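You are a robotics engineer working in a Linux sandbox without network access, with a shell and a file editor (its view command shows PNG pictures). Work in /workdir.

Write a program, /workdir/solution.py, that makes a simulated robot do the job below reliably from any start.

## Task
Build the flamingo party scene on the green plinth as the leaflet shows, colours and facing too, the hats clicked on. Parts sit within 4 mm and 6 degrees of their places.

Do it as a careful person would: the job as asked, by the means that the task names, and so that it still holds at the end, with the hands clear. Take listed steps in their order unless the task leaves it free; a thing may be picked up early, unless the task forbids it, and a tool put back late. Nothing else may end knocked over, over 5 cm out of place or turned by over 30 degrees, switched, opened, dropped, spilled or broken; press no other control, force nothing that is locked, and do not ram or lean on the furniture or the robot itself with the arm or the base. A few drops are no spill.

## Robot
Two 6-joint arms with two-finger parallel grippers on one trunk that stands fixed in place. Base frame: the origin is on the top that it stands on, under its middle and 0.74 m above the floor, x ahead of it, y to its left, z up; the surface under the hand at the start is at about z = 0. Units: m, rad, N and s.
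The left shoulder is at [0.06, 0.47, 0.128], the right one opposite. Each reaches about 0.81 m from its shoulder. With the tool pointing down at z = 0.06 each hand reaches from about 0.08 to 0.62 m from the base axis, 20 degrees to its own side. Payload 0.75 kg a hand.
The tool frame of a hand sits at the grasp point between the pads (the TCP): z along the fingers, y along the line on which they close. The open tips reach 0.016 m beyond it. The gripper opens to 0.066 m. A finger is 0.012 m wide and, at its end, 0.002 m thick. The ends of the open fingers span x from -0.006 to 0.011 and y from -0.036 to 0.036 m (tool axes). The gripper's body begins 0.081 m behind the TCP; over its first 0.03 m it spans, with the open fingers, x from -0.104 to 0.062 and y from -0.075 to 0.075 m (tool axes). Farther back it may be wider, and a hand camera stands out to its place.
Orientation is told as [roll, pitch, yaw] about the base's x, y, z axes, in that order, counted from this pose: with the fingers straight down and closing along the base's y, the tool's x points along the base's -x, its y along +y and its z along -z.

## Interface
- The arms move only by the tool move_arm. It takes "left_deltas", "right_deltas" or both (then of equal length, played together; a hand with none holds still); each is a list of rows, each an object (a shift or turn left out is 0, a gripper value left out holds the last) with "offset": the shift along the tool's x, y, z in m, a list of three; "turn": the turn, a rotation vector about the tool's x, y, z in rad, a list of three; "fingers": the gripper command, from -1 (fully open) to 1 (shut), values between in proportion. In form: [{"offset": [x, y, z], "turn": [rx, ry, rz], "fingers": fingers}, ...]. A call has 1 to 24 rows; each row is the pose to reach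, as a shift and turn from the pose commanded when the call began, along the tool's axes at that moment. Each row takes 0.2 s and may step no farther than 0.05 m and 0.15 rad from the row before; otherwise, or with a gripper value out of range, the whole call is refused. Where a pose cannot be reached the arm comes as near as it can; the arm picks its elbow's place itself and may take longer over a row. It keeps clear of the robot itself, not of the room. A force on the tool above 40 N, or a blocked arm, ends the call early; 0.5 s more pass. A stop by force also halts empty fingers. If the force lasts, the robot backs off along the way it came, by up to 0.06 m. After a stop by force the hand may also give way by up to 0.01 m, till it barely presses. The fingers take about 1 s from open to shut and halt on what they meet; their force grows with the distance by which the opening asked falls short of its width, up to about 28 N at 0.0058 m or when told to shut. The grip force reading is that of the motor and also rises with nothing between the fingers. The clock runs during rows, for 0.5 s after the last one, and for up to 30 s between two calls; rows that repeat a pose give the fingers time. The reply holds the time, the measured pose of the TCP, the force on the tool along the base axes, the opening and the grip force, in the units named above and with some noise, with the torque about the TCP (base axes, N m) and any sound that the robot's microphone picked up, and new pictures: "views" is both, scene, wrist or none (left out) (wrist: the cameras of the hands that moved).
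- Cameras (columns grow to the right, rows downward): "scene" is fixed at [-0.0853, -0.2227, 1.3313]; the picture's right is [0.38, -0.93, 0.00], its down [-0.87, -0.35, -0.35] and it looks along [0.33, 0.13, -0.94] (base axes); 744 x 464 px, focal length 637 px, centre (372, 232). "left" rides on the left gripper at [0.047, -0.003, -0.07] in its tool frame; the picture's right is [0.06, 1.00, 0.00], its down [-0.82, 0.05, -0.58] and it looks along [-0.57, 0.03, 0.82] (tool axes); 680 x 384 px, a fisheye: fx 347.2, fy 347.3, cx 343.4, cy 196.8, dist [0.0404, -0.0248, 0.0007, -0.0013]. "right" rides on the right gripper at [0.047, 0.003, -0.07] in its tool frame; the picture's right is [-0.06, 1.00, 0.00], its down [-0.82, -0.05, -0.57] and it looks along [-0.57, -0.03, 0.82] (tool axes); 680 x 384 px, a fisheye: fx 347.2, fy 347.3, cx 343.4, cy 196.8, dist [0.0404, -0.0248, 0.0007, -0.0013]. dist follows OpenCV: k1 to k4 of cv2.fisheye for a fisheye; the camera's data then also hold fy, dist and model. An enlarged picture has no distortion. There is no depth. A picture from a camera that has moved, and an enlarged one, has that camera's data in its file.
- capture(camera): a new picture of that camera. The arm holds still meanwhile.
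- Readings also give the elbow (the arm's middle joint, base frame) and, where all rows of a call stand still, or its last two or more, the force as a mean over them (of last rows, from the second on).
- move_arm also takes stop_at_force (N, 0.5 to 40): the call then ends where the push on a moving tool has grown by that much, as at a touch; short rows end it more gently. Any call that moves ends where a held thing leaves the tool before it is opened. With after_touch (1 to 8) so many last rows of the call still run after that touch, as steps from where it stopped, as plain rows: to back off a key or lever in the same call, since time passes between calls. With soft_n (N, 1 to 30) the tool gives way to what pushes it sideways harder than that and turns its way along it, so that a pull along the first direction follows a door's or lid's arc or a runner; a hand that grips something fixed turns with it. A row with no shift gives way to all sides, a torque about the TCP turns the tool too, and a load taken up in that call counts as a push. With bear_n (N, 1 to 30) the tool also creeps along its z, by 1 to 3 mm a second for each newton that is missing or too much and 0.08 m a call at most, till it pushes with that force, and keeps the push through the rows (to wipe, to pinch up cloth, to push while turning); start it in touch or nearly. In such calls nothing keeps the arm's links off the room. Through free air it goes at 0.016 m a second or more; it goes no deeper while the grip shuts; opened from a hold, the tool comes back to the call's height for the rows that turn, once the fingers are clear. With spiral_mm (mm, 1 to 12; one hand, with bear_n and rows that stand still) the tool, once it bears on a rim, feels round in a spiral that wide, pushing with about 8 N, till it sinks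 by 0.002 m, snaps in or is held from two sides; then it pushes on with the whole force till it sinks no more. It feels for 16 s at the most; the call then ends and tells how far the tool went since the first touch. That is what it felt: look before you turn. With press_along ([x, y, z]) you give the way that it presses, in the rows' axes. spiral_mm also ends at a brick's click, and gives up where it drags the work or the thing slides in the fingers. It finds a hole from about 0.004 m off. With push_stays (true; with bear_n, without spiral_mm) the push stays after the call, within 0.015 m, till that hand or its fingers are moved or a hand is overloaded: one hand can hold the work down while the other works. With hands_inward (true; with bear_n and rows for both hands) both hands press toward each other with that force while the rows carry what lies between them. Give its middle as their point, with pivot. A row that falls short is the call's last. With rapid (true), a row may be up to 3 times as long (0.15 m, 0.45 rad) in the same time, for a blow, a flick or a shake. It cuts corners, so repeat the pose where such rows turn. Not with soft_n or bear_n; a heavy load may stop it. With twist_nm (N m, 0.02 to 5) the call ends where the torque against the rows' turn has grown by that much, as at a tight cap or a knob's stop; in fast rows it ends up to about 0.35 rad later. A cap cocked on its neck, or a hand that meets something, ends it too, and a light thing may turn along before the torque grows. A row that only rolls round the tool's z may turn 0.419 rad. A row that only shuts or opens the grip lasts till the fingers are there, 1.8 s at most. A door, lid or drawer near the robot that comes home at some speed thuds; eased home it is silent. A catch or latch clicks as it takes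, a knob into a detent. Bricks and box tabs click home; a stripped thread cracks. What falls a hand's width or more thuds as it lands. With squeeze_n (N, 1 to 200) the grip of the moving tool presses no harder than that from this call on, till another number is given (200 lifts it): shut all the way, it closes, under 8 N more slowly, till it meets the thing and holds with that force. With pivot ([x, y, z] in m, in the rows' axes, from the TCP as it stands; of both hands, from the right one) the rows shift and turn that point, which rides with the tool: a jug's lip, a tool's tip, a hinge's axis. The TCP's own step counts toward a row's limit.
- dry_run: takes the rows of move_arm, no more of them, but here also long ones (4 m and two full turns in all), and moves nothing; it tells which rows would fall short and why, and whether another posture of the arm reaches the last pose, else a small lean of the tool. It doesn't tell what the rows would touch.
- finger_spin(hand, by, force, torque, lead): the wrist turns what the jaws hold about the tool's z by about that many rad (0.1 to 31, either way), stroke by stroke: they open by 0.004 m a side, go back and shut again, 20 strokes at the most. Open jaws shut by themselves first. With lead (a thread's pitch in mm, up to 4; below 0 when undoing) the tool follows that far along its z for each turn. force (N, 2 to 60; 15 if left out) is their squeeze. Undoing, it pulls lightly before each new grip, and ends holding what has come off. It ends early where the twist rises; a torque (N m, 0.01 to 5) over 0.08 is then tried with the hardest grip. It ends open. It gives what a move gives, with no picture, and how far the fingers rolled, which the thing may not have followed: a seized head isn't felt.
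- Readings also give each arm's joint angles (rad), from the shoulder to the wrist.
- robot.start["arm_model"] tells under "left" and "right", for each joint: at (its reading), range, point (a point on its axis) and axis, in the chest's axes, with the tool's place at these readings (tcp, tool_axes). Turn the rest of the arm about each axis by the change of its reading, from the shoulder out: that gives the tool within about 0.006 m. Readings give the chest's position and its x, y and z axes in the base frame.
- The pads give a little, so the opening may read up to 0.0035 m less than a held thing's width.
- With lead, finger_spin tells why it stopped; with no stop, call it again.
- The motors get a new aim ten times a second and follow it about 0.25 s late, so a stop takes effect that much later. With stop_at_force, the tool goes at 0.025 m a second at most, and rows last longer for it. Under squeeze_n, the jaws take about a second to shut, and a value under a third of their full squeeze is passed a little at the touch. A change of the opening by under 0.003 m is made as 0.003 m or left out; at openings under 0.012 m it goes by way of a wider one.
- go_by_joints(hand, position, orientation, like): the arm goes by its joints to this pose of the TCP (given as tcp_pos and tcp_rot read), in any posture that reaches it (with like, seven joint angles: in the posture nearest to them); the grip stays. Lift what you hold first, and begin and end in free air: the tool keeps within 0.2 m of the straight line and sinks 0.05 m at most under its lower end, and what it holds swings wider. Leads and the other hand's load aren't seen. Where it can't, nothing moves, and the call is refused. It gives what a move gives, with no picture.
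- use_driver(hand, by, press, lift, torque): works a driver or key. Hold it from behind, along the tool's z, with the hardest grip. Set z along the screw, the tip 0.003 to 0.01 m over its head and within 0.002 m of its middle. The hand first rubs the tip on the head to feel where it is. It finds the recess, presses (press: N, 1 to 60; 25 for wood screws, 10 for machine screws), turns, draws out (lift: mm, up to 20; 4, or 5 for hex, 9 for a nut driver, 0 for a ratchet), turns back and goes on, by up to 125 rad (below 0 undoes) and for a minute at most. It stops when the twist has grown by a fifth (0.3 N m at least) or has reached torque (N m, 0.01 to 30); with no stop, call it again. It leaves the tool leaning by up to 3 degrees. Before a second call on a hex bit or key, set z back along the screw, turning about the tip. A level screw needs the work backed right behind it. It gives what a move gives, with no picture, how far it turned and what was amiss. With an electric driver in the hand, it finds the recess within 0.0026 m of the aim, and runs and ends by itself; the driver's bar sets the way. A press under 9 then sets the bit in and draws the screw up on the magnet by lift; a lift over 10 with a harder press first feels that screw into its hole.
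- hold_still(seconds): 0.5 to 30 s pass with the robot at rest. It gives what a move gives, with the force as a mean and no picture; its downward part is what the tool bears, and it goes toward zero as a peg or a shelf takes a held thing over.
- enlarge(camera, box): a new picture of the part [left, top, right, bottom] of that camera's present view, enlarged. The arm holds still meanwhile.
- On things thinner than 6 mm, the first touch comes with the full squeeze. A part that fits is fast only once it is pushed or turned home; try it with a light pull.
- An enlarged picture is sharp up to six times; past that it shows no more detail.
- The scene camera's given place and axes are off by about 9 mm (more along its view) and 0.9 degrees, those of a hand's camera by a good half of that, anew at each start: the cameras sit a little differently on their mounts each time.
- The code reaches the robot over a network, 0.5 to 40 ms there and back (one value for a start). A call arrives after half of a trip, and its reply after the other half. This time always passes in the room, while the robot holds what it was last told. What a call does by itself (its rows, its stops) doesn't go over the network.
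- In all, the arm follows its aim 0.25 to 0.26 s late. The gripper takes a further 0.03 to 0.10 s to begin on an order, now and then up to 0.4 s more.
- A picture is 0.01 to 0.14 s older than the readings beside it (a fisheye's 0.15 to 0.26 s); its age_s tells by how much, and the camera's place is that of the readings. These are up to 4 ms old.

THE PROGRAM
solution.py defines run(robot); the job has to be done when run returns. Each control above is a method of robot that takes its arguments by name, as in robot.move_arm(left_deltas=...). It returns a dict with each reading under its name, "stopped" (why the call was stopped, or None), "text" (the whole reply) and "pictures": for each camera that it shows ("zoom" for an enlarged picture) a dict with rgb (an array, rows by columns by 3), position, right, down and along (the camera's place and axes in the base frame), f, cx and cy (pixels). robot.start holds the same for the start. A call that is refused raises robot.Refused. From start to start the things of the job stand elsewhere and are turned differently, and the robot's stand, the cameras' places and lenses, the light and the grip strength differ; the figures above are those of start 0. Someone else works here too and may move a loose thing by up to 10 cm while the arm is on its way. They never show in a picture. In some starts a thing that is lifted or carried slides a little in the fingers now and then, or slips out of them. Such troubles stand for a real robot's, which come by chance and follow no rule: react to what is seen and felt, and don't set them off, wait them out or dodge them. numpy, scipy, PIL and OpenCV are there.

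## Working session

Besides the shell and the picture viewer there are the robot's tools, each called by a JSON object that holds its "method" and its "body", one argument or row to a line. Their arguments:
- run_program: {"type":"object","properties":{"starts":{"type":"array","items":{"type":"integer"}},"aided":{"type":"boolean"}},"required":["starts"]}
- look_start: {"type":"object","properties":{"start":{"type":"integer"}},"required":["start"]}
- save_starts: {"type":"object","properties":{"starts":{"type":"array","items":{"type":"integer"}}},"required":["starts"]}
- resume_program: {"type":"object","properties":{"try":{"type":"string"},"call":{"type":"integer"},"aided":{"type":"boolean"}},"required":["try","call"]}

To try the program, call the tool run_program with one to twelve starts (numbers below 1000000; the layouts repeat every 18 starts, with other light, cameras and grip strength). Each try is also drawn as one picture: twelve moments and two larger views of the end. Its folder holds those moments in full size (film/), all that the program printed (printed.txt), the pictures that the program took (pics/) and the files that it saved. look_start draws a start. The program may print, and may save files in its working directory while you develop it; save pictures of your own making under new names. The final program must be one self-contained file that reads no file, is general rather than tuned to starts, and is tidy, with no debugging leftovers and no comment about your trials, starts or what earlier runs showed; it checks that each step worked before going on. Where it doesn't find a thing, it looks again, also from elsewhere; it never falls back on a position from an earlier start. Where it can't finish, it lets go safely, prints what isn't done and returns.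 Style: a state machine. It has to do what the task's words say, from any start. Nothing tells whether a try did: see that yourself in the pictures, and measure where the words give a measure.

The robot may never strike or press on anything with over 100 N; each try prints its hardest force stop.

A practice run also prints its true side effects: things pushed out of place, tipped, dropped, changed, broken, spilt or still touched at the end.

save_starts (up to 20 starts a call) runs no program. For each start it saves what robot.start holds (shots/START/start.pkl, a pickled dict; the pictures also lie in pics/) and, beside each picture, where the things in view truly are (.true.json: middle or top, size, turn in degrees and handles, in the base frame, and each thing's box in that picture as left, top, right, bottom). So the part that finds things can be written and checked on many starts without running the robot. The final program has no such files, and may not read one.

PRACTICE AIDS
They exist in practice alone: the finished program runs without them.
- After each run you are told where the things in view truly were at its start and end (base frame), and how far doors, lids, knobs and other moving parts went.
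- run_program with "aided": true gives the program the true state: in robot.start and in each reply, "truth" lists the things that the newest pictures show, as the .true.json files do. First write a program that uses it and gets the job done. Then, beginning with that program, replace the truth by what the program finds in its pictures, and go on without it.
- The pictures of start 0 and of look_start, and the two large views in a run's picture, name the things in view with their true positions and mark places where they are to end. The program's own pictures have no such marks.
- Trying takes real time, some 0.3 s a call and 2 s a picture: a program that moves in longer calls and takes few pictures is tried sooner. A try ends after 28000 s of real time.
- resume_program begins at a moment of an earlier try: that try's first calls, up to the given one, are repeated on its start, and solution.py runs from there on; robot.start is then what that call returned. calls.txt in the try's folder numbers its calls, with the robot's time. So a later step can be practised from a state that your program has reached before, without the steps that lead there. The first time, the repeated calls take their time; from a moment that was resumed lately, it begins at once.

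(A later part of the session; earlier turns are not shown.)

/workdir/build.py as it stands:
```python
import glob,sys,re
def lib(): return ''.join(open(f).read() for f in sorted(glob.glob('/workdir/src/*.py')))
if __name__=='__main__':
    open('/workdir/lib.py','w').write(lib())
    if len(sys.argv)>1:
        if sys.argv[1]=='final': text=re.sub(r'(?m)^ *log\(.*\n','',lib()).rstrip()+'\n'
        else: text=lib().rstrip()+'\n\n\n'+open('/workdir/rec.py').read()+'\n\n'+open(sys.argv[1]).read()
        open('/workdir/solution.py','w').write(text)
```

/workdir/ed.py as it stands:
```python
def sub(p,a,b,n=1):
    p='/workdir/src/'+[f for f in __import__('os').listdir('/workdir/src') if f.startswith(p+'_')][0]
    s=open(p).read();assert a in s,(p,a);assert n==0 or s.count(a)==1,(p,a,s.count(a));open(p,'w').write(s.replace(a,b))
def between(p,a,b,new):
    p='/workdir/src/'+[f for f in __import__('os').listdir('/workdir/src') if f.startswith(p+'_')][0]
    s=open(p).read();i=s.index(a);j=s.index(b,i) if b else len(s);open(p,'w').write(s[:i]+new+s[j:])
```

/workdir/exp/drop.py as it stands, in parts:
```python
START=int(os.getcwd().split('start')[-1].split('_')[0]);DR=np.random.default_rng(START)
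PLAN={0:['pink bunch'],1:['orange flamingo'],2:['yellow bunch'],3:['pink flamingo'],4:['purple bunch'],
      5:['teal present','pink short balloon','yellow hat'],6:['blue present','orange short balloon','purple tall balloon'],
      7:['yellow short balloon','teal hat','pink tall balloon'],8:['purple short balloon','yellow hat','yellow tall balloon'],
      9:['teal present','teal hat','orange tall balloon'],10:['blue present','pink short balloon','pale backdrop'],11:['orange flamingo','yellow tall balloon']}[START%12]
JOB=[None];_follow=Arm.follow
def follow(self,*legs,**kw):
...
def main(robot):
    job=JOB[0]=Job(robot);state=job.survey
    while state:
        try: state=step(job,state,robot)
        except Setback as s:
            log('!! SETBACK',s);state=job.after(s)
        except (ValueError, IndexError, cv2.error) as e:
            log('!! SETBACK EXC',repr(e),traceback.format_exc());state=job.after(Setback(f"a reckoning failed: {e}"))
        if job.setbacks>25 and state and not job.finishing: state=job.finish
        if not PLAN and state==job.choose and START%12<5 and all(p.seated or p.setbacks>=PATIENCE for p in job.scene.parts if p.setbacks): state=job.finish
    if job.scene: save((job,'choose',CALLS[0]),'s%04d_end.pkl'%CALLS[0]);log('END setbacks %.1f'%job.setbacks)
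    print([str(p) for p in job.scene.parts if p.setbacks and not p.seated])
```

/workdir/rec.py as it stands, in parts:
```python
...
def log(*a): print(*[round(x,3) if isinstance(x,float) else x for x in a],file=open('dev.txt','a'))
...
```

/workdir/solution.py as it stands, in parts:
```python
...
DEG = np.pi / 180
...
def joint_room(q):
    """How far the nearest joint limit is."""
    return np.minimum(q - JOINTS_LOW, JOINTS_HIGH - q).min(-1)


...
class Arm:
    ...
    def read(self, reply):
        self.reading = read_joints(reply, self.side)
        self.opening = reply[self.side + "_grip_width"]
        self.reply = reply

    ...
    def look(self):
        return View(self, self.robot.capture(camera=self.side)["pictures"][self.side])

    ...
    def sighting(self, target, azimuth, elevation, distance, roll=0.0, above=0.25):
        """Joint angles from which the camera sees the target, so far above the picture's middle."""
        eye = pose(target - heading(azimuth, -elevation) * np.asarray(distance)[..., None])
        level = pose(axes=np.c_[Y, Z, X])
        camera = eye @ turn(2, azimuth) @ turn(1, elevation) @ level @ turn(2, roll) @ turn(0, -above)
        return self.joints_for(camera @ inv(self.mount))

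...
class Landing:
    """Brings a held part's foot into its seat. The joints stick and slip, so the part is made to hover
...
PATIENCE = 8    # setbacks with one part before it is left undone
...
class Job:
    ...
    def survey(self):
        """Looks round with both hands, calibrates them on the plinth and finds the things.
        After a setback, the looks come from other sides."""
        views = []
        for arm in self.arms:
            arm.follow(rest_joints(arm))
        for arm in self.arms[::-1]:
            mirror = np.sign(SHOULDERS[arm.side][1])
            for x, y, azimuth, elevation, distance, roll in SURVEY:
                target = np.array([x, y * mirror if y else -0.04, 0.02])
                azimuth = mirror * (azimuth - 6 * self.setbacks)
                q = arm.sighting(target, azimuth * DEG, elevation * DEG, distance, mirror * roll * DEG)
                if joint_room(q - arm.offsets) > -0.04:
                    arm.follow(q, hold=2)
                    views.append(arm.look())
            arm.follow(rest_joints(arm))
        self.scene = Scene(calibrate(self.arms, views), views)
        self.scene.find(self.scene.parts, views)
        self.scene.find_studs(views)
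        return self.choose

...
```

```bash
cd /workdir && export OMP_NUM_THREADS=1 OPENBLAS_NUM_THREADS=1 && cat > e9.py <<'E'
from ed import *
sub('k','''                azimuth = mirror * (azimuth - 6 * self.setbacks)
                q = arm.sighting(target, azimuth * DEG, elevation * DEG, distance, mirror * roll * DEG)
                if joint_room(q - arm.offsets) > -0.04:
                    arm.follow(q, hold=2)
                    views.append(arm.look())
''','''                azimuth = mirror * (azimuth - 6 * self.setbacks)
                arm.follow(arm.sighting(target, azimuth * DEG, elevation * DEG, distance, mirror * roll * DEG), hold=2)
                views.append(arm.look())
''')
s=open('/workdir/exp/drop.py').read()
i=s.index('PLAN={');j=s.index('JOB=[None]')
s=s[:i]+'''PLAN={0:['pink bunch','teal hat'],1:['orange flamingo'],2:['yellow bunch'],3:['pink flamingo'],4:['purple bunch'],
      5:['orange flamingo'],6:['pink flamingo'],7:['teal hat'],8:['pink short balloon','yellow hat'],
      9:['orange flamingo'],10:['pink flamingo'],11:['yellow short balloon','purple short balloon']}[START%12]
DEAF=[START%12 in (7,11)];_click=Landing.click_home
def click_home(self):
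    if DEAF[0]:
        DEAF[0]=False;log('SKIP CLICK',self.arm.heard_snap);return False
    return _click(self)
Landing.click_home=click_home
'''+s[j:]
s=s.replace("        if not PLAN and state==job.choose and START%12<5 and all(p.seated or p.setbacks>=PATIENCE for p in job.scene.parts if p.setbacks): state=job.finish\n","")
open('/workdir/exp/drop.py','w').write(s)
E
python3 e9.py && python3 build.py final && python3 lint.py && cp solution.py bak/solution_029_final.py && python3 build.py exp/drop.py && python3 -m py_compile solution.py && cp -r src bak/029; rm -rf runs/024_* runs/025_*; df -h . | tail -1
```

```text
unused globals ['run']
unused attrs []
unknown attrs ['Refused', 'cache', 'capture', 'enlarge', 'start', 'x']
long lines []
/dev/vda        252G   12G   71G  14% /
```

{"method": "run_program", "body": {
  "starts": [60,61,62,63,64,65,66,67,68,69,70,71],
  "aided": true
}}

```text
start 60: the program ran to its end; ended at 1340 s after 729 calls; force stops 0; side effects: none; picture: runs/029_start60/film.png
truly, at the start (base frame, m): flamingo figure middle [0.427, 0.23, 0.067], turned -90.0 degrees; flamingo figure middle [0.427, 0.15, 0.061], turned -90.0 degrees; balloon bunch middle [0.377, 0.23, 0.03], turned -90.0 degrees; balloon bunch middle [0.377, 0.15, 0.03], turned -90.0 degrees; balloon bunch middle [0.327, 0.19, 0.03], turned -90.0 degrees; backdrop middle [0.477, 0.19, 0.091], turned -90.0 degrees; tall balloon middle [0.427, -0.346, 0.065], turned -90.0 degrees; tall balloon middle [0.468, -0.223, 0.065], turned -90.0 degrees; short balloon middle [0.354, -0.31, 0.029], turned -162.0 degrees; short balloon middle [0.301, -0.26, 0.013], turned -30.0 degrees; tall balloon middle [0.466, -0.304, 0.065], turned -90.0 degrees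; tall balloon middle [0.428, -0.264, 0.065], turned -90.0 degrees; short balloon middle [0.489, 0.006, 0.013], turned -155.0 degrees; short balloon middle [0.438, -0.09, 0.013], turned 80.0 degrees; toy present middle [0.202, -0.386, 0.014], turned -46.0 degrees; toy present middle [0.133, -0.163, 0.014], turned -53.0 degrees
truly, at the end (base frame, m): flamingo figure middle [0.32, -0.013, 0.071], turned -90.0 degrees; flamingo figure middle [0.323, -0.083, 0.065], turned 90.0 degrees; balloon bunch middle [0.262, 0.012, 0.034], turned -90.0 degrees; balloon bunch middle [0.29, -0.049, 0.034], turned -90.0 degrees; balloon bunch middle [0.263, -0.111, 0.034], turned -90.0 degrees; backdrop middle [0.353, -0.048, 0.095], turned -90.0 degrees; tall balloon middle [0.352, 0.034, 0.069], turned -58.0 degrees; tall balloon middle [0.33, 0.06, 0.069], turned -14.0 degrees; short balloon middle [0.306, 0.033, 0.049], turned -76.0 degrees; short balloon middle [0.281, 0.061, 0.049], turned 116.0 degrees; tall balloon middle [0.353, -0.131, 0.069], turned -76.0 degrees; tall balloon middle [0.328, -0.161, 0.069], turned -75.0 degrees; short balloon middle [0.307, -0.131, 0.049], turned 76.0 degrees; short balloon middle [0.283, -0.161, 0.049], turned 95.0 degrees; toy present middle [0.262, -0.032, 0.026], turned 0.0 degrees; toy present middle [0.262, -0.066, 0.026], turned 0.0 degrees
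[]

start 61: the program ran to its end; ended at 1412 s after 754 calls; force stops 0; side effects: none; picture: runs/029_start61/film.png
truly, at the start (base frame, m): flamingo figure middle [0.427, 0.23, 0.067], turned -90.0 degrees; flamingo figure middle [0.427, 0.15, 0.061], turned -90.0 degrees; balloon bunch middle [0.377, 0.23, 0.03], turned -90.0 degrees; balloon bunch middle [0.377, 0.15, 0.03], turned -90.0 degrees; balloon bunch middle [0.327, 0.19, 0.03], turned -90.0 degrees; backdrop middle [0.477, 0.19, 0.091], turned -90.0 degrees; tall balloon middle [0.426, -0.346, 0.065], turned -90.0 degrees; tall balloon middle [0.468, -0.224, 0.065], turned -90.0 degrees; short balloon middle [0.501, -0.381, 0.009], turned -33.0 degrees; short balloon middle [0.344, -0.387, 0.007], turned 91.0 degrees; tall balloon middle [0.466, -0.304, 0.065], turned -90.0 degrees; tall balloon middle [0.427, -0.264, 0.065], turned -90.0 degrees; short balloon middle [0.48, -0.147, 0.013], turned 33.0 degrees; short balloon middle [0.426, 0.025, 0.013], turned -13.0 degrees; toy present middle [0.209, -0.384, 0.014], turned -31.0 degrees; toy present middle [0.181, -0.223, 0.008], turned 93.0 degrees
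truly, at the end (base frame, m): flamingo figure middle [0.323, -0.008, 0.071], turned -90.0 degrees; flamingo figure middle [0.323, -0.078, 0.065], turned 90.0 degrees; balloon bunch middle [0.265, 0.018, 0.034], turned -90.0 degrees; balloon bunch middle [0.293, -0.044, 0.034], turned -90.0 degrees; balloon bunch middle [0.265, -0.106, 0.034], turned -90.0 degrees; backdrop middle [0.355, -0.044, 0.095], turned -90.0 degrees; tall balloon middle [0.358, 0.041, 0.069], turned -58.0 degrees; tall balloon middle [0.331, 0.067, 0.069], turned -92.0 degrees; short balloon middle [0.309, 0.036, 0.049], turned -165.0 degrees; short balloon middle [0.285, 0.064, 0.049], turned 104.0 degrees; tall balloon middle [0.355, -0.127, 0.069], turned -75.0 degrees; tall balloon middle [0.333, -0.159, 0.069], turned -71.0 degrees; short balloon middle [0.31, -0.128, 0.049], turned -145.0 degrees; short balloon middle [0.284, -0.155, 0.049], turned 115.0 degrees; toy present middle [0.265, -0.028, 0.026], turned 0.0 degrees; toy present middle [0.265, -0.062, 0.026], turned -91.0 degrees
[]

start 62: the program ran to its end; ended at 1347 s after 708 calls; force stops 0; side effects: none; picture: runs/029_start62/film.png
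truly, at the start (base frame, m): flamingo figure middle [0.427, 0.23, 0.067], turned -90.0 degrees; flamingo figure middle [0.427, 0.15, 0.061], turned -90.0 degrees; balloon bunch middle [0.377, 0.23, 0.03], turned -90.0 degrees; balloon bunch middle [0.377, 0.15, 0.03], turned -90.0 degrees; balloon bunch middle [0.327, 0.19, 0.03], turned -90.0 degrees; backdrop middle [0.477, 0.19, 0.091], turned -90.0 degrees; tall balloon middle [0.427, -0.346, 0.065], turned -90.0 degrees; tall balloon middle [0.468, -0.223, 0.065], turned -90.0 degrees; short balloon middle [0.301, -0.271, 0.013], turned 14.0 degrees; short balloon middle [0.322, -0.372, 0.011], turned -114.0 degrees; tall balloon middle [0.466, -0.304, 0.065], turned -90.0 degrees; tall balloon middle [0.428, -0.264, 0.065], turned -90.0 degrees; short balloon middle [0.466, 0.063, 0.013], turned -49.0 degrees; short balloon middle [0.466, -0.026, 0.013], turned 45.0 degrees; toy present middle [0.183, -0.381, 0.008], turned -31.0 degrees; toy present middle [0.17, -0.225, 0.014], turned -123.0 degrees
truly, at the end (base frame, m): flamingo figure middle [0.321, -0.009, 0.071], turned -90.0 degrees; flamingo figure middle [0.321, -0.079, 0.065], turned 90.0 degrees; balloon bunch middle [0.293, 0.004, 0.028], turned -103.0 degrees; balloon bunch middle [0.291, -0.045, 0.034], turned -91.0 degrees; balloon bunch middle [0.263, -0.107, 0.034], turned -90.0 degrees; backdrop middle [0.353, -0.045, 0.095], turned -90.0 degrees; tall balloon middle [0.351, 0.042, 0.068], turned -57.0 degrees; tall balloon middle [0.331, 0.064, 0.069], turned -32.0 degrees; short balloon middle [0.307, 0.035, 0.049], turned 117.0 degrees; short balloon middle [0.285, 0.065, 0.049], turned 116.0 degrees; tall balloon middle [0.353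, -0.128, 0.069], turned -75.0 degrees; tall balloon middle [0.33, -0.155, 0.069], turned -77.0 degrees; short balloon middle [0.307, -0.127, 0.049], turned 85.0 degrees; short balloon middle [0.283, -0.155, 0.049], turned 82.0 degrees; toy present middle [0.263, -0.029, 0.026], turned 180.0 degrees; toy present middle [0.263, -0.062, 0.026], turned -91.0 degrees
['yellow bunch']

start 63: the program ran to its end; ended at 1581 s after 872 calls; force stops 0; side effects: none; picture: runs/029_start63/film.png
truly, at the start (base frame, m): flamingo figure middle [0.427, 0.23, 0.067], turned -90.0 degrees; flamingo figure middle [0.427, 0.15, 0.061], turned -90.0 degrees; balloon bunch middle [0.377, 0.23, 0.03], turned -90.0 degrees; balloon bunch middle [0.377, 0.15, 0.03], turned -90.0 degrees; balloon bunch middle [0.327, 0.19, 0.03], turned -90.0 degrees; backdrop middle [0.477, 0.19, 0.091], turned -90.0 degrees; tall balloon middle [0.426, -0.346, 0.065], turned -90.0 degrees; tall balloon middle [0.468, -0.224, 0.065], turned -90.0 degrees; short balloon middle [0.321, -0.365, 0.012], turned -134.0 degrees; short balloon middle [0.52, -0.365, 0.011], turned -155.0 degrees; tall balloon middle [0.466, -0.304, 0.065], turned -90.0 degrees; tall balloon middle [0.427, -0.264, 0.065], turned -90.0 degrees; short balloon middle [0.499, 0.007, 0.011], turned 82.0 degrees; short balloon middle [0.432, -0.137, 0.013], turned 35.0 degrees; toy present middle [0.228, -0.414, 0.014], turned 161.0 degrees; toy present middle [0.216, -0.181, 0.02], turned 27.0 degrees
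truly, at the end (base frame, m): flamingo figure middle [0.324, -0.009, 0.071], turned -90.0 degrees; flamingo figure middle [0.326, -0.079, 0.065], turned 90.0 degrees; balloon bunch middle [0.266, 0.018, 0.034], turned -91.0 degrees; balloon bunch middle [0.294, -0.045, 0.034], turned -90.0 degrees; balloon bunch middle [0.266, -0.106, 0.034], turned -90.0 degrees; backdrop middle [0.359, -0.044, 0.095], turned -90.0 degrees; tall balloon middle [0.357, 0.038, 0.069], turned -57.0 degrees; tall balloon middle [0.334, 0.065, 0.069], turned -58.0 degrees; short balloon middle [0.311, 0.036, 0.049], turned 132.0 degrees; short balloon middle [0.286, 0.065, 0.049], turned 108.0 degrees; tall balloon middle [0.355, -0.133, 0.069], turned -75.0 degrees; tall balloon middle [0.334, -0.154, 0.069], turned -75.0 degrees; short balloon middle [0.309, -0.126, 0.049], turned 60.0 degrees; short balloon middle [0.286, -0.155, 0.049], turned 90.0 degrees; toy present middle [0.266, -0.028, 0.026], turned -91.0 degrees; toy present middle [0.266, -0.062, 0.026], turned 179.0 degrees
[]

start 64: the program ran to its end; ended at 1383 s after 731 calls; force stops 0; side effects: none; picture: runs/029_start64/film.png
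truly, at the start (base frame, m): flamingo figure middle [0.427, 0.23, 0.067], turned -90.0 degrees; flamingo figure middle [0.427, 0.15, 0.061], turned -90.0 degrees; balloon bunch middle [0.377, 0.23, 0.03], turned -90.0 degrees; balloon bunch middle [0.377, 0.15, 0.03], turned -90.0 degrees; balloon bunch middle [0.327, 0.19, 0.03], turned -90.0 degrees; backdrop middle [0.477, 0.19, 0.091], turned -90.0 degrees; tall balloon middle [0.427, -0.346, 0.065], turned -90.0 degrees; tall balloon middle [0.468, -0.223, 0.065], turned -90.0 degrees; short balloon middle [0.507, -0.319, 0.012], turned -159.0 degrees; short balloon middle [0.309, -0.369, 0.009], turned 25.0 degrees; tall balloon middle [0.466, -0.304, 0.065], turned -90.0 degrees; tall balloon middle [0.428, -0.264, 0.065], turned -90.0 degrees; short balloon middle [0.461, -0.157, 0.013], turned 80.0 degrees; short balloon middle [0.477, 0.069, 0.013], turned -137.0 degrees; toy present middle [0.253, -0.363, 0.02], turned 104.0 degrees; toy present middle [0.24, -0.27, 0.02], turned -48.0 degrees
truly, at the end (base frame, m): flamingo figure middle [0.323, -0.009, 0.071], turned -91.0 degrees; flamingo figure middle [0.32, -0.08, 0.065], turned 90.0 degrees; balloon bunch middle [0.265, 0.017, 0.034], turned -91.0 degrees; balloon bunch middle [0.292, -0.045, 0.034], turned -90.0 degrees; balloon bunch middle [0.167, -0.124, 0.022], turned -120.0 degrees; backdrop middle [0.356, -0.046, 0.095], turned -90.0 degrees; tall balloon middle [0.357, 0.039, 0.069], turned -59.0 degrees; tall balloon middle [0.332, 0.064, 0.069], turned 0.0 degrees; short balloon middle [0.31, 0.035, 0.049], turned -32.0 degrees; short balloon middle [0.286, 0.065, 0.049], turned 180.0 degrees; tall balloon middle [0.357, -0.131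, 0.069], turned -75.0 degrees; tall balloon middle [0.332, -0.161, 0.069], turned -74.0 degrees; short balloon middle [0.308, -0.128, 0.049], turned -149.0 degrees; short balloon middle [0.282, -0.154, 0.049], turned 109.0 degrees; toy present middle [0.265, -0.029, 0.026], turned 180.0 degrees; toy present middle [0.264, -0.063, 0.026], turned -1.0 degrees
['purple bunch']

start 65: the program ran to its end; ended at 1213 s after 641 calls; force stops 0; side effects: none; picture: runs/029_start65/film.png
truly, at the start (base frame, m): flamingo figure middle [0.427, 0.23, 0.067], turned -90.0 degrees; flamingo figure middle [0.427, 0.15, 0.061], turned -90.0 degrees; balloon bunch middle [0.377, 0.23, 0.03], turned -90.0 degrees; balloon bunch middle [0.377, 0.15, 0.03], turned -90.0 degrees; balloon bunch middle [0.327, 0.19, 0.03], turned -90.0 degrees; backdrop middle [0.477, 0.19, 0.091], turned -90.0 degrees; tall balloon middle [0.426, -0.346, 0.065], turned -90.0 degrees; tall balloon middle [0.468, -0.224, 0.065], turned -90.0 degrees; short balloon middle [0.382, -0.305, 0.045], turned -90.0 degrees; short balloon middle [0.486, -0.413, 0.007], turned 83.0 degrees; tall balloon middle [0.466, -0.304, 0.065], turned -90.0 degrees; tall balloon middle [0.427, -0.264, 0.065], turned -90.0 degrees; short balloon middle [0.455, -0.122, 0.013], turned 49.0 degrees; short balloon middle [0.335, -0.205, 0.024], turned 84.0 degrees; toy present middle [0.226, -0.327, 0.02], turned 25.0 degrees; toy present middle [0.229, -0.204, 0.02], turned 37.0 degrees
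truly, at the end (base frame, m): flamingo figure middle [0.325, -0.009, 0.071], turned -90.0 degrees; flamingo figure middle [0.4, 0.052, 0.008], turned -26.0 degrees; balloon bunch middle [0.265, 0.018, 0.034], turned -90.0 degrees; balloon bunch middle [0.293, -0.044, 0.034], turned -91.0 degrees; balloon bunch middle [0.264, -0.106, 0.034], turned -90.0 degrees; backdrop middle [0.358, -0.045, 0.095], turned -90.0 degrees; tall balloon middle [0.355, 0.038, 0.069], turned -61.0 degrees; tall balloon middle [0.331, 0.067, 0.069], turned 1.0 degrees; short balloon middle [0.309, 0.037, 0.049], turned -61.0 degrees; short balloon middle [0.284, 0.064, 0.049], turned -115.0 degrees; tall balloon middle [0.355, -0.127, 0.069], turned -76.0 degrees; tall balloon middle [0.329, -0.156, 0.069], turned -74.0 degrees; short balloon middle [0.309, -0.127, 0.049], turned 82.0 degrees; short balloon middle [0.286, -0.156, 0.049], turned -105.0 degrees; toy present middle [0.265, -0.028, 0.026], turned 88.0 degrees; toy present middle [0.265, -0.062, 0.026], turned 89.0 degrees
['orange flamingo']

start 66: the program ran to its end; ended at 1337 s after 703 calls; force stops 0; side effects: none; picture: runs/029_start66/film.png
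truly, at the start (base frame, m): flamingo figure middle [0.427, 0.23, 0.067], turned -90.0 degrees; flamingo figure middle [0.427, 0.15, 0.061], turned -90.0 degrees; balloon bunch middle [0.377, 0.23, 0.03], turned -90.0 degrees; balloon bunch middle [0.377, 0.15, 0.03], turned -90.0 degrees; balloon bunch middle [0.327, 0.19, 0.03], turned -90.0 degrees; backdrop middle [0.477, 0.19, 0.091], turned -90.0 degrees; tall balloon middle [0.427, -0.346, 0.065], turned -90.0 degrees; tall balloon middle [0.468, -0.223, 0.065], turned -90.0 degrees; short balloon middle [0.349, -0.408, 0.007], turned -101.0 degrees; short balloon middle [0.508, -0.355, 0.009], turned 134.0 degrees; tall balloon middle [0.466, -0.304, 0.065], turned -90.0 degrees; tall balloon middle [0.428, -0.264, 0.065], turned -90.0 degrees; short balloon middle [0.428, -0.124, 0.013], turned 74.0 degrees; short balloon middle [0.518, -0.152, 0.01], turned -30.0 degrees; toy present middle [0.276, -0.279, 0.02], turned 69.0 degrees; toy present middle [0.164, -0.18, 0.014], turned -20.0 degrees
truly, at the end (base frame, m): flamingo figure middle [0.441, 0.12, 0.024], turned -179.0 degrees; flamingo figure middle [0.323, -0.078, 0.065], turned 90.0 degrees; balloon bunch middle [0.265, 0.018, 0.034], turned -90.0 degrees; balloon bunch middle [0.293, -0.044, 0.034], turned -90.0 degrees; balloon bunch middle [0.264, -0.106, 0.034], turned -90.0 degrees; backdrop middle [0.357, -0.045, 0.095], turned -90.0 degrees; tall balloon middle [0.355, 0.037, 0.069], turned -45.0 degrees; tall balloon middle [0.333, 0.065, 0.069], turned 0.0 degrees; short balloon middle [0.309, 0.036, 0.049], turned 0.0 degrees; short balloon middle [0.283, 0.067, 0.049], turned 71.0 degrees; tall balloon middle [0.354, -0.133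, 0.069], turned -76.0 degrees; tall balloon middle [0.332, -0.16, 0.069], turned -75.0 degrees; short balloon middle [0.307, -0.125, 0.049], turned 89.0 degrees; short balloon middle [0.285, -0.155, 0.049], turned -132.0 degrees; toy present middle [0.265, -0.028, 0.026], turned 90.0 degrees; toy present middle [0.264, -0.062, 0.026], turned -1.0 degrees
['pink flamingo']

start 67: the program ran to its end; ended at 1536 s after 812 calls; force stops 0; side effects: none; picture: runs/029_start67/film.png
truly, at the start (base frame, m): flamingo figure middle [0.377, 0.23, 0.067], turned -90.0 degrees; flamingo figure middle [0.377, 0.15, 0.061], turned -90.0 degrees; balloon bunch middle [0.327, 0.23, 0.03], turned -90.0 degrees; balloon bunch middle [0.327, 0.15, 0.03], turned -90.0 degrees; balloon bunch middle [0.277, 0.19, 0.03], turned -90.0 degrees; backdrop middle [0.427, 0.19, 0.091], turned -90.0 degrees; tall balloon middle [0.376, -0.346, 0.065], turned -90.0 degrees; tall balloon middle [0.418, -0.224, 0.065], turned -90.0 degrees; short balloon middle [0.332, -0.305, 0.045], turned -90.0 degrees; short balloon middle [0.313, -0.289, 0.029], turned -162.0 degrees; tall balloon middle [0.416, -0.304, 0.065], turned -90.0 degrees; tall balloon middle [0.377, -0.264, 0.065], turned -90.0 degrees; short balloon middle [0.45, -0.175, 0.011], turned -111.0 degrees; short balloon middle [0.428, -0.121, 0.013], turned 28.0 degrees; toy present middle [0.243, -0.452, 0.014], turned 163.0 degrees; toy present middle [0.176, -0.073, 0.02], turned 19.0 degrees
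truly, at the end (base frame, m): flamingo figure middle [0.273, -0.009, 0.071], turned -90.0 degrees; flamingo figure middle [0.27, -0.079, 0.065], turned 90.0 degrees; balloon bunch middle [0.215, 0.018, 0.034], turned -91.0 degrees; balloon bunch middle [0.243, -0.045, 0.034], turned -90.0 degrees; balloon bunch middle [0.214, -0.106, 0.034], turned -90.0 degrees; backdrop middle [0.308, -0.045, 0.095], turned -90.0 degrees; tall balloon middle [0.305, 0.037, 0.069], turned -30.0 degrees; tall balloon middle [0.283, 0.064, 0.069], turned -15.0 degrees; short balloon middle [0.261, 0.035, 0.049], turned -45.0 degrees; short balloon middle [0.235, 0.065, 0.049], turned -83.0 degrees; tall balloon middle [0.302, -0.128, 0.068], turned -61.0 degrees; tall balloon middle [0.282, -0.16, 0.069], turned -75.0 degrees; short balloon middle [0.257, -0.126, 0.049], turned 70.0 degrees; short balloon middle [0.234, -0.157, 0.049], turned 100.0 degrees; toy present middle [0.214, -0.028, 0.026], turned -90.0 degrees; toy present middle [0.214, -0.062, 0.026], turned -1.0 degrees
[]

start 68: the program ran to its end; ended at 1439 s after 763 calls; force stops 0; side effects: none; picture: runs/029_start68/film.png
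truly, at the start (base frame, m): flamingo figure middle [0.427, 0.23, 0.067], turned -90.0 degrees; flamingo figure middle [0.427, 0.15, 0.061], turned -90.0 degrees; balloon bunch middle [0.377, 0.23, 0.03], turned -90.0 degrees; balloon bunch middle [0.377, 0.15, 0.03], turned -90.0 degrees; balloon bunch middle [0.327, 0.19, 0.03], turned -90.0 degrees; backdrop middle [0.477, 0.19, 0.091], turned -90.0 degrees; tall balloon middle [0.427, -0.346, 0.065], turned -90.0 degrees; tall balloon middle [0.467, -0.224, 0.065], turned -90.0 degrees; short balloon middle [0.326, -0.307, 0.025], turned -59.0 degrees; short balloon middle [0.504, -0.286, 0.013], turned 11.0 degrees; tall balloon middle [0.466, -0.304, 0.065], turned -90.0 degrees; tall balloon middle [0.428, -0.264, 0.065], turned -90.0 degrees; short balloon middle [0.47, -0.073, 0.013], turned 83.0 degrees; short balloon middle [0.425, 0.034, 0.013], turned -116.0 degrees; toy present middle [0.278, -0.361, 0.02], turned 76.0 degrees; toy present middle [0.213, 0.09, 0.02], turned -105.0 degrees
truly, at the end (base frame, m): flamingo figure middle [0.32, -0.008, 0.071], turned -90.0 degrees; flamingo figure middle [0.32, -0.079, 0.065], turned 90.0 degrees; balloon bunch middle [0.265, 0.018, 0.034], turned -91.0 degrees; balloon bunch middle [0.292, -0.044, 0.034], turned -90.0 degrees; balloon bunch middle [0.264, -0.106, 0.034], turned -90.0 degrees; backdrop middle [0.356, -0.044, 0.095], turned -90.0 degrees; tall balloon middle [0.353, 0.04, 0.069], turned -29.0 degrees; tall balloon middle [0.333, 0.07, 0.069], turned -30.0 degrees; short balloon middle [0.307, 0.039, 0.049], turned -120.0 degrees; short balloon middle [0.284, 0.065, 0.049], turned 110.0 degrees; tall balloon middle [0.354, -0.127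, 0.069], turned -76.0 degrees; tall balloon middle [0.329, -0.157, 0.069], turned -75.0 degrees; short balloon middle [0.306, -0.127, 0.049], turned -165.0 degrees; short balloon middle [0.283, -0.153, 0.049], turned 67.0 degrees; toy present middle [0.264, -0.028, 0.026], turned 180.0 degrees; toy present middle [0.264, -0.061, 0.026], turned -91.0 degrees
[]

start 69: the program ran to its end; ended at 1276 s after 692 calls; force stops 0; side effects: none; picture: runs/029_start69/film.png
truly, at the start (base frame, m): flamingo figure middle [0.427, 0.23, 0.067], turned -90.0 degrees; flamingo figure middle [0.427, 0.15, 0.061], turned -90.0 degrees; balloon bunch middle [0.377, 0.23, 0.03], turned -90.0 degrees; balloon bunch middle [0.377, 0.15, 0.03], turned -90.0 degrees; balloon bunch middle [0.327, 0.19, 0.03], turned -90.0 degrees; backdrop middle [0.477, 0.19, 0.091], turned -90.0 degrees; tall balloon middle [0.427, -0.346, 0.065], turned -90.0 degrees; tall balloon middle [0.468, -0.223, 0.065], turned -90.0 degrees; short balloon middle [0.382, -0.305, 0.045], turned -90.0 degrees; short balloon middle [0.302, -0.252, 0.013], turned -15.0 degrees; tall balloon middle [0.466, -0.304, 0.065], turned -90.0 degrees; tall balloon middle [0.428, -0.264, 0.065], turned -90.0 degrees; short balloon middle [0.495, -0.174, 0.013], turned 16.0 degrees; short balloon middle [0.387, -0.167, 0.013], turned -55.0 degrees; toy present middle [0.214, -0.4, 0.014], turned -102.0 degrees; toy present middle [0.113, -0.17, 0.014], turned -135.0 degrees
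truly, at the end (base frame, m): flamingo figure middle [0.323, -0.008, 0.071], turned -90.0 degrees; flamingo figure middle [0.322, -0.078, 0.065], turned 90.0 degrees; balloon bunch middle [0.265, 0.019, 0.034], turned -91.0 degrees; balloon bunch middle [0.293, -0.044, 0.034], turned -90.0 degrees; balloon bunch middle [0.264, -0.105, 0.034], turned -90.0 degrees; backdrop middle [0.356, -0.044, 0.095], turned -90.0 degrees; tall balloon middle [0.357, 0.038, 0.068], turned -57.0 degrees; tall balloon middle [0.331, 0.067, 0.069], turned -4.0 degrees; short balloon middle [0.308, 0.037, 0.049], turned -61.0 degrees; short balloon middle [0.287, 0.066, 0.049], turned 82.0 degrees; tall balloon middle [0.357, -0.129, 0.069], turned -76.0 degrees; tall balloon middle [0.329, -0.157, 0.069], turned -75.0 degrees; short balloon middle [0.308, -0.127, 0.049], turned -149.0 degrees; short balloon middle [0.284, -0.153, 0.049], turned -91.0 degrees; toy present middle [0.264, -0.027, 0.026], turned 0.0 degrees; toy present middle [0.264, -0.061, 0.026], turned -91.0 degrees
[]

start 70: the program ran to its end; ended at 1542 s after 820 calls; force stops 0; side effects: none; picture: runs/029_start70/film.png
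truly, at the start (base frame, m): flamingo figure middle [0.377, 0.23, 0.067], turned -90.0 degrees; flamingo figure middle [0.377, 0.15, 0.061], turned -90.0 degrees; balloon bunch middle [0.327, 0.23, 0.03], turned -90.0 degrees; balloon bunch middle [0.327, 0.15, 0.03], turned -90.0 degrees; balloon bunch middle [0.277, 0.19, 0.03], turned -90.0 degrees; backdrop middle [0.427, 0.19, 0.091], turned -90.0 degrees; tall balloon middle [0.377, -0.346, 0.065], turned -90.0 degrees; tall balloon middle [0.417, -0.224, 0.065], turned -90.0 degrees; short balloon middle [0.459, -0.391, 0.007], turned 160.0 degrees; short balloon middle [0.31, -0.308, 0.029], turned 162.0 degrees; tall balloon middle [0.416, -0.304, 0.065], turned -90.0 degrees; tall balloon middle [0.378, -0.264, 0.065], turned -90.0 degrees; short balloon middle [0.393, -0.191, 0.013], turned -44.0 degrees; short balloon middle [0.404, -0.138, 0.013], turned 146.0 degrees; toy present middle [0.232, -0.303, 0.02], turned 158.0 degrees; toy present middle [0.178, -0.227, 0.02], turned 115.0 degrees
truly, at the end (base frame, m): flamingo figure middle [0.39, 0.104, 0.022], turned -176.0 degrees; flamingo figure middle [0.273, -0.08, 0.065], turned 89.0 degrees; balloon bunch middle [0.214, 0.017, 0.034], turned -92.0 degrees; balloon bunch middle [0.241, -0.046, 0.034], turned -91.0 degrees; balloon bunch middle [0.212, -0.107, 0.034], turned -91.0 degrees; backdrop middle [0.306, -0.047, 0.095], turned -91.0 degrees; tall balloon middle [0.307, 0.036, 0.068], turned -61.0 degrees; tall balloon middle [0.28, 0.065, 0.069], turned -16.0 degrees; short balloon middle [0.259, 0.037, 0.049], turned -88.0 degrees; short balloon middle [0.233, 0.063, 0.049], turned 53.0 degrees; tall balloon middle [0.299,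 -0.132, 0.069], turned -61.0 degrees; tall balloon middle [0.279, -0.162, 0.069], turned -76.0 degrees; short balloon middle [0.257, -0.127, 0.049], turned -11.0 degrees; short balloon middle [0.229, -0.157, 0.049], turned 77.0 degrees; toy present middle [0.213, -0.029, 0.026], turned 179.0 degrees; toy present middle [0.213, -0.062, 0.026], turned 178.0 degrees
['pink flamingo']

start 71: the program ran to its end; ended at 1856 s after 1027 calls; force stops 0; side effects: none; picture: runs/029_start71/film.png
truly, at the start (base frame, m): flamingo figure middle [0.427, 0.23, 0.067], turned -90.0 degrees; flamingo figure middle [0.427, 0.15, 0.061], turned -90.0 degrees; balloon bunch middle [0.377, 0.23, 0.03], turned -90.0 degrees; balloon bunch middle [0.377, 0.15, 0.03], turned -90.0 degrees; balloon bunch middle [0.327, 0.19, 0.03], turned -90.0 degrees; backdrop middle [0.477, 0.19, 0.091], turned -90.0 degrees; tall balloon middle [0.427, -0.346, 0.065], turned -90.0 degrees; tall balloon middle [0.468, -0.223, 0.065], turned -90.0 degrees; short balloon middle [0.351, -0.383, 0.009], turned -71.0 degrees; short balloon middle [0.306, -0.283, 0.013], turned 170.0 degrees; tall balloon middle [0.466, -0.304, 0.065], turned -90.0 degrees; tall balloon middle [0.428, -0.264, 0.065], turned -90.0 degrees; short balloon middle [0.458, 0.03, 0.013], turned -55.0 degrees; short balloon middle [0.382, -0.225, 0.045], turned -90.0 degrees; toy present middle [0.297, -0.402, 0.014], turned -49.0 degrees; toy present middle [0.145, -0.175, 0.014], turned -111.0 degrees
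truly, at the end (base frame, m): flamingo figure middle [0.325, -0.009, 0.071], turned -91.0 degrees; flamingo figure middle [0.322, -0.079, 0.065], turned 90.0 degrees; balloon bunch middle [0.265, 0.017, 0.034], turned -91.0 degrees; balloon bunch middle [0.292, -0.045, 0.034], turned -91.0 degrees; balloon bunch middle [0.263, -0.106, 0.034], turned -91.0 degrees; backdrop middle [0.356, -0.045, 0.095], turned -91.0 degrees; tall balloon middle [0.357, 0.042, 0.068], turned -90.0 degrees; tall balloon middle [0.332, 0.064, 0.069], turned -59.0 degrees; short balloon middle [0.309, 0.037, 0.049], turned -150.0 degrees; short balloon middle [0.287, 0.065, 0.049], turned 75.0 degrees; tall balloon middle [0.35, -0.132, 0.069], turned -76.0 degrees; tall balloon middle [0.329, -0.158, 0.069], turned -59.0 degrees; short balloon middle [0.307, -0.128, 0.049], turned 108.0 degrees; short balloon middle [0.281, -0.153, 0.049], turned -166.0 degrees; toy present middle [0.264, -0.028, 0.026], turned 0.0 degrees; toy present middle [0.263, -0.062, 0.026], turned -91.0 degrees
[]
```

```bash
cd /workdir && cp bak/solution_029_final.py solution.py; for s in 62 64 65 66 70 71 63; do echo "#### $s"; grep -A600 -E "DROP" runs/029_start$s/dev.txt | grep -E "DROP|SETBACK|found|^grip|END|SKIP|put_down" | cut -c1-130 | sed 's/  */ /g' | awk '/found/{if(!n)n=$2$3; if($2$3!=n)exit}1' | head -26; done
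```

```text
#### 62
DROP yellow bunch 8 14 [269.17 14.63 105.97]
!! SETBACK dropped on purpose
!! SETBACK the yellow bunch is not in the hand
!! SETBACK the yellow bunch is not where it was
found yellow bunch 0.759 [299.67 3.98 27.14] [ 0.98 -0.21 0.01]
found yellow bunch 0.753 [300.47 4.66 29.2 ] [ 0.98 -0.2 -0.01]
!! SETBACK there is no way to take hold of the yellow bunch
found yellow bunch 0.752 [300.66 4.59 29.12] [ 0.98 -0.21 -0.01]
!! SETBACK there is no way to take hold of the yellow bunch
found yellow bunch 0.862 [300.58 4.64 29.34] [ 0.98 -0.21 -0.01]
!! SETBACK there is no way to take hold of the yellow bunch
found yellow bunch 0.757 [300.48 4.24 29.41] [ 0.98 -0.2 -0.01]
!! SETBACK there is no way to take hold of the yellow bunch
found yellow bunch 0.769 [300.69 4.56 28.92] [ 0.98 -0.21 -0.01]
!! SETBACK there is no way to take hold of the yellow bunch
#### 64
DROP purple bunch 17 17 [ 258.8 -106.88 71.15]
!! SETBACK dropped on purpose
!! SETBACK the purple bunch has moved in the fingers
!! SETBACK the purple bunch has moved in the fingers
!! SETBACK the purple bunch has moved in the fingers
!! SETBACK there is no room to bring the purple bunch to its seat
!! SETBACK there is no room to bring the purple bunch to its seat
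!! SETBACK there is no room to bring the purple bunch to its seat
!! SETBACK there is no room to bring the purple bunch to its seat
!! SETBACK there is no room to bring the purple bunch to its seat
!! SETBACK there is no room to bring the purple bunch to its seat
!! SETBACK there is no room to bring the purple bunch to its seat
== 260 put_down purple bunch t=474 cpu=63
found pink short balloon 0.849 [ 491.77 -292.17 18.24] [-0.36 0.91 0.2 ]
grip right [ 3.94 -0. 36.19] [ 0.98 -0. 0.17] 12.0 5.658 True
== 278 put_down pink short balloon t=515 cpu=67
found pink short balloon 0.912 [ 143.78 -192.96 11.07] [-0.13 0.98 0.14]
grip right [ 7.52 0. 59.76] [ 0.94 0. -0.34] 27.5 3.56 False
#### 65
DROP orange flamingo 4 35 [414.57 103.52 146.54]
!! SETBACK dropped on purpose
!! SETBACK the orange flamingo is not in the hand
!! SETBACK the orange flamingo is not where it was
found orange flamingo 0.906 [392.91 48.32 8.47] [-0.44 -0.9 0. ]
found orange flamingo 0.825 [392.68 49.25 8.61] [-0.44 -0.9 -0. ]
!! SETBACK there is no way to take hold of the orange flamingo
found orange flamingo 0.894 [393.22 49. 8.89] [-0.44 -0.9 -0. ]
!! SETBACK there is no way to take hold of the orange flamingo
found orange flamingo 0.858 [392.89 49.14 8.45] [-0.44 -0.9 -0. ]
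!! SETBACK there is no way to take hold of the orange flamingo
found orange flamingo 0.832 [392.61 49.26 8.66] [-0.44 -0.9 -0. ]
!! SETBACK there is no way to take hold of the orange flamingo
found orange flamingo 0.87 [393.3 49. 8.77] [-0.44 -0.9 -0. ]
!! SETBACK there is no way to take hold of the orange flamingo
#### 66
DROP pink flamingo 1 15 [419.39 183.48 159.55]
!! SETBACK dropped on purpose
!! SETBACK the pink flamingo is not in the hand
found pink flamingo 0.906 [441.73 116.07 24.61] [ 0.01 -1. 0. ]
!! SETBACK there is no way to take hold of the pink flamingo
found pink flamingo 0.894 [441.5 115.89 24.87] [ 0.01 -1. 0. ]
!! SETBACK there is no way to take hold of the pink flamingo
found pink flamingo 0.911 [441.39 116.18 24.78] [ 0.01 -1. 0. ]
!! SETBACK there is no way to take hold of the pink flamingo
found pink flamingo 0.895 [441.61 116.1 25.02] [ 0.01 -1. 0. ]
!! SETBACK there is no way to take hold of the pink flamingo
found pink flamingo 0.9 [441.45 116.17 24.81] [ 0.01 -1. 0. ]
!! SETBACK there is no way to take hold of the pink flamingo
found pink flamingo 0.909 [441.42 116.15 24.9 ] [ 0.01 -1. 0. ]
!! SETBACK there is no way to take hold of the pink flamingo
#### 70
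DROP pink flamingo 1 14 [378.52 178.94 164.15]
!! SETBACK dropped on purpose
!! SETBACK the pink flamingo is not in the hand
!! SETBACK the pink flamingo is not where it was
found pink flamingo 0.751 [401.01 102.05 20.85] [ 0.08 -0.97 -0.23]
found pink flamingo 0.869 [400.58 102.73 22.15] [ 0.09 -0.97 -0.23]
!! SETBACK there is no way to take hold of the pink flamingo
found pink flamingo 0.888 [400.61 102.19 21.91] [ 0.09 -0.97 -0.23]
!! SETBACK there is no way to take hold of the pink flamingo
found pink flamingo 0.893 [400.65 102.5 21.88] [ 0.09 -0.97 -0.23]
!! SETBACK there is no way to take hold of the pink flamingo
found pink flamingo 0.888 [400.58 102.57 22.19] [ 0.09 -0.97 -0.23]
!! SETBACK there is no way to take hold of the pink flamingo
found pink flamingo 0.88 [400.5 102.14 22.1 ] [ 0.09 -0.97 -0.23]
!! SETBACK there is no way to take hold of the pink flamingo
#### 71
DROP yellow short balloon 8 28 [375.32 -22.94 94.07]
!! SETBACK dropped on purpose
!! SETBACK the yellow short balloon is not in the hand
!! SETBACK the yellow short balloon is not where it was
found yellow short balloon 0.875 [404.49 -74.37 17.12] [-0.79 0.59 0.13]
found yellow short balloon 0.857 [404.66 -75.01 18.52] [-0.8 0.59 0.14]
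grip right [ 2.51 0.67 61. ] [ 0.84 0.22 -0.5 ] 27.5 5.659 False
#### 63
DROP pink flamingo 19 19 [324.59 -3.05 108.24]
!! SETBACK dropped on purpose
!! SETBACK the pink flamingo has moved in the fingers
found yellow hat 0.825 [260.33 240.64 15. ] [-0.37 -0.9 -0.23]
grip left [5.91 0. 3.96] [ 0.98 0. -0.17] 23.0 4.268 False
```

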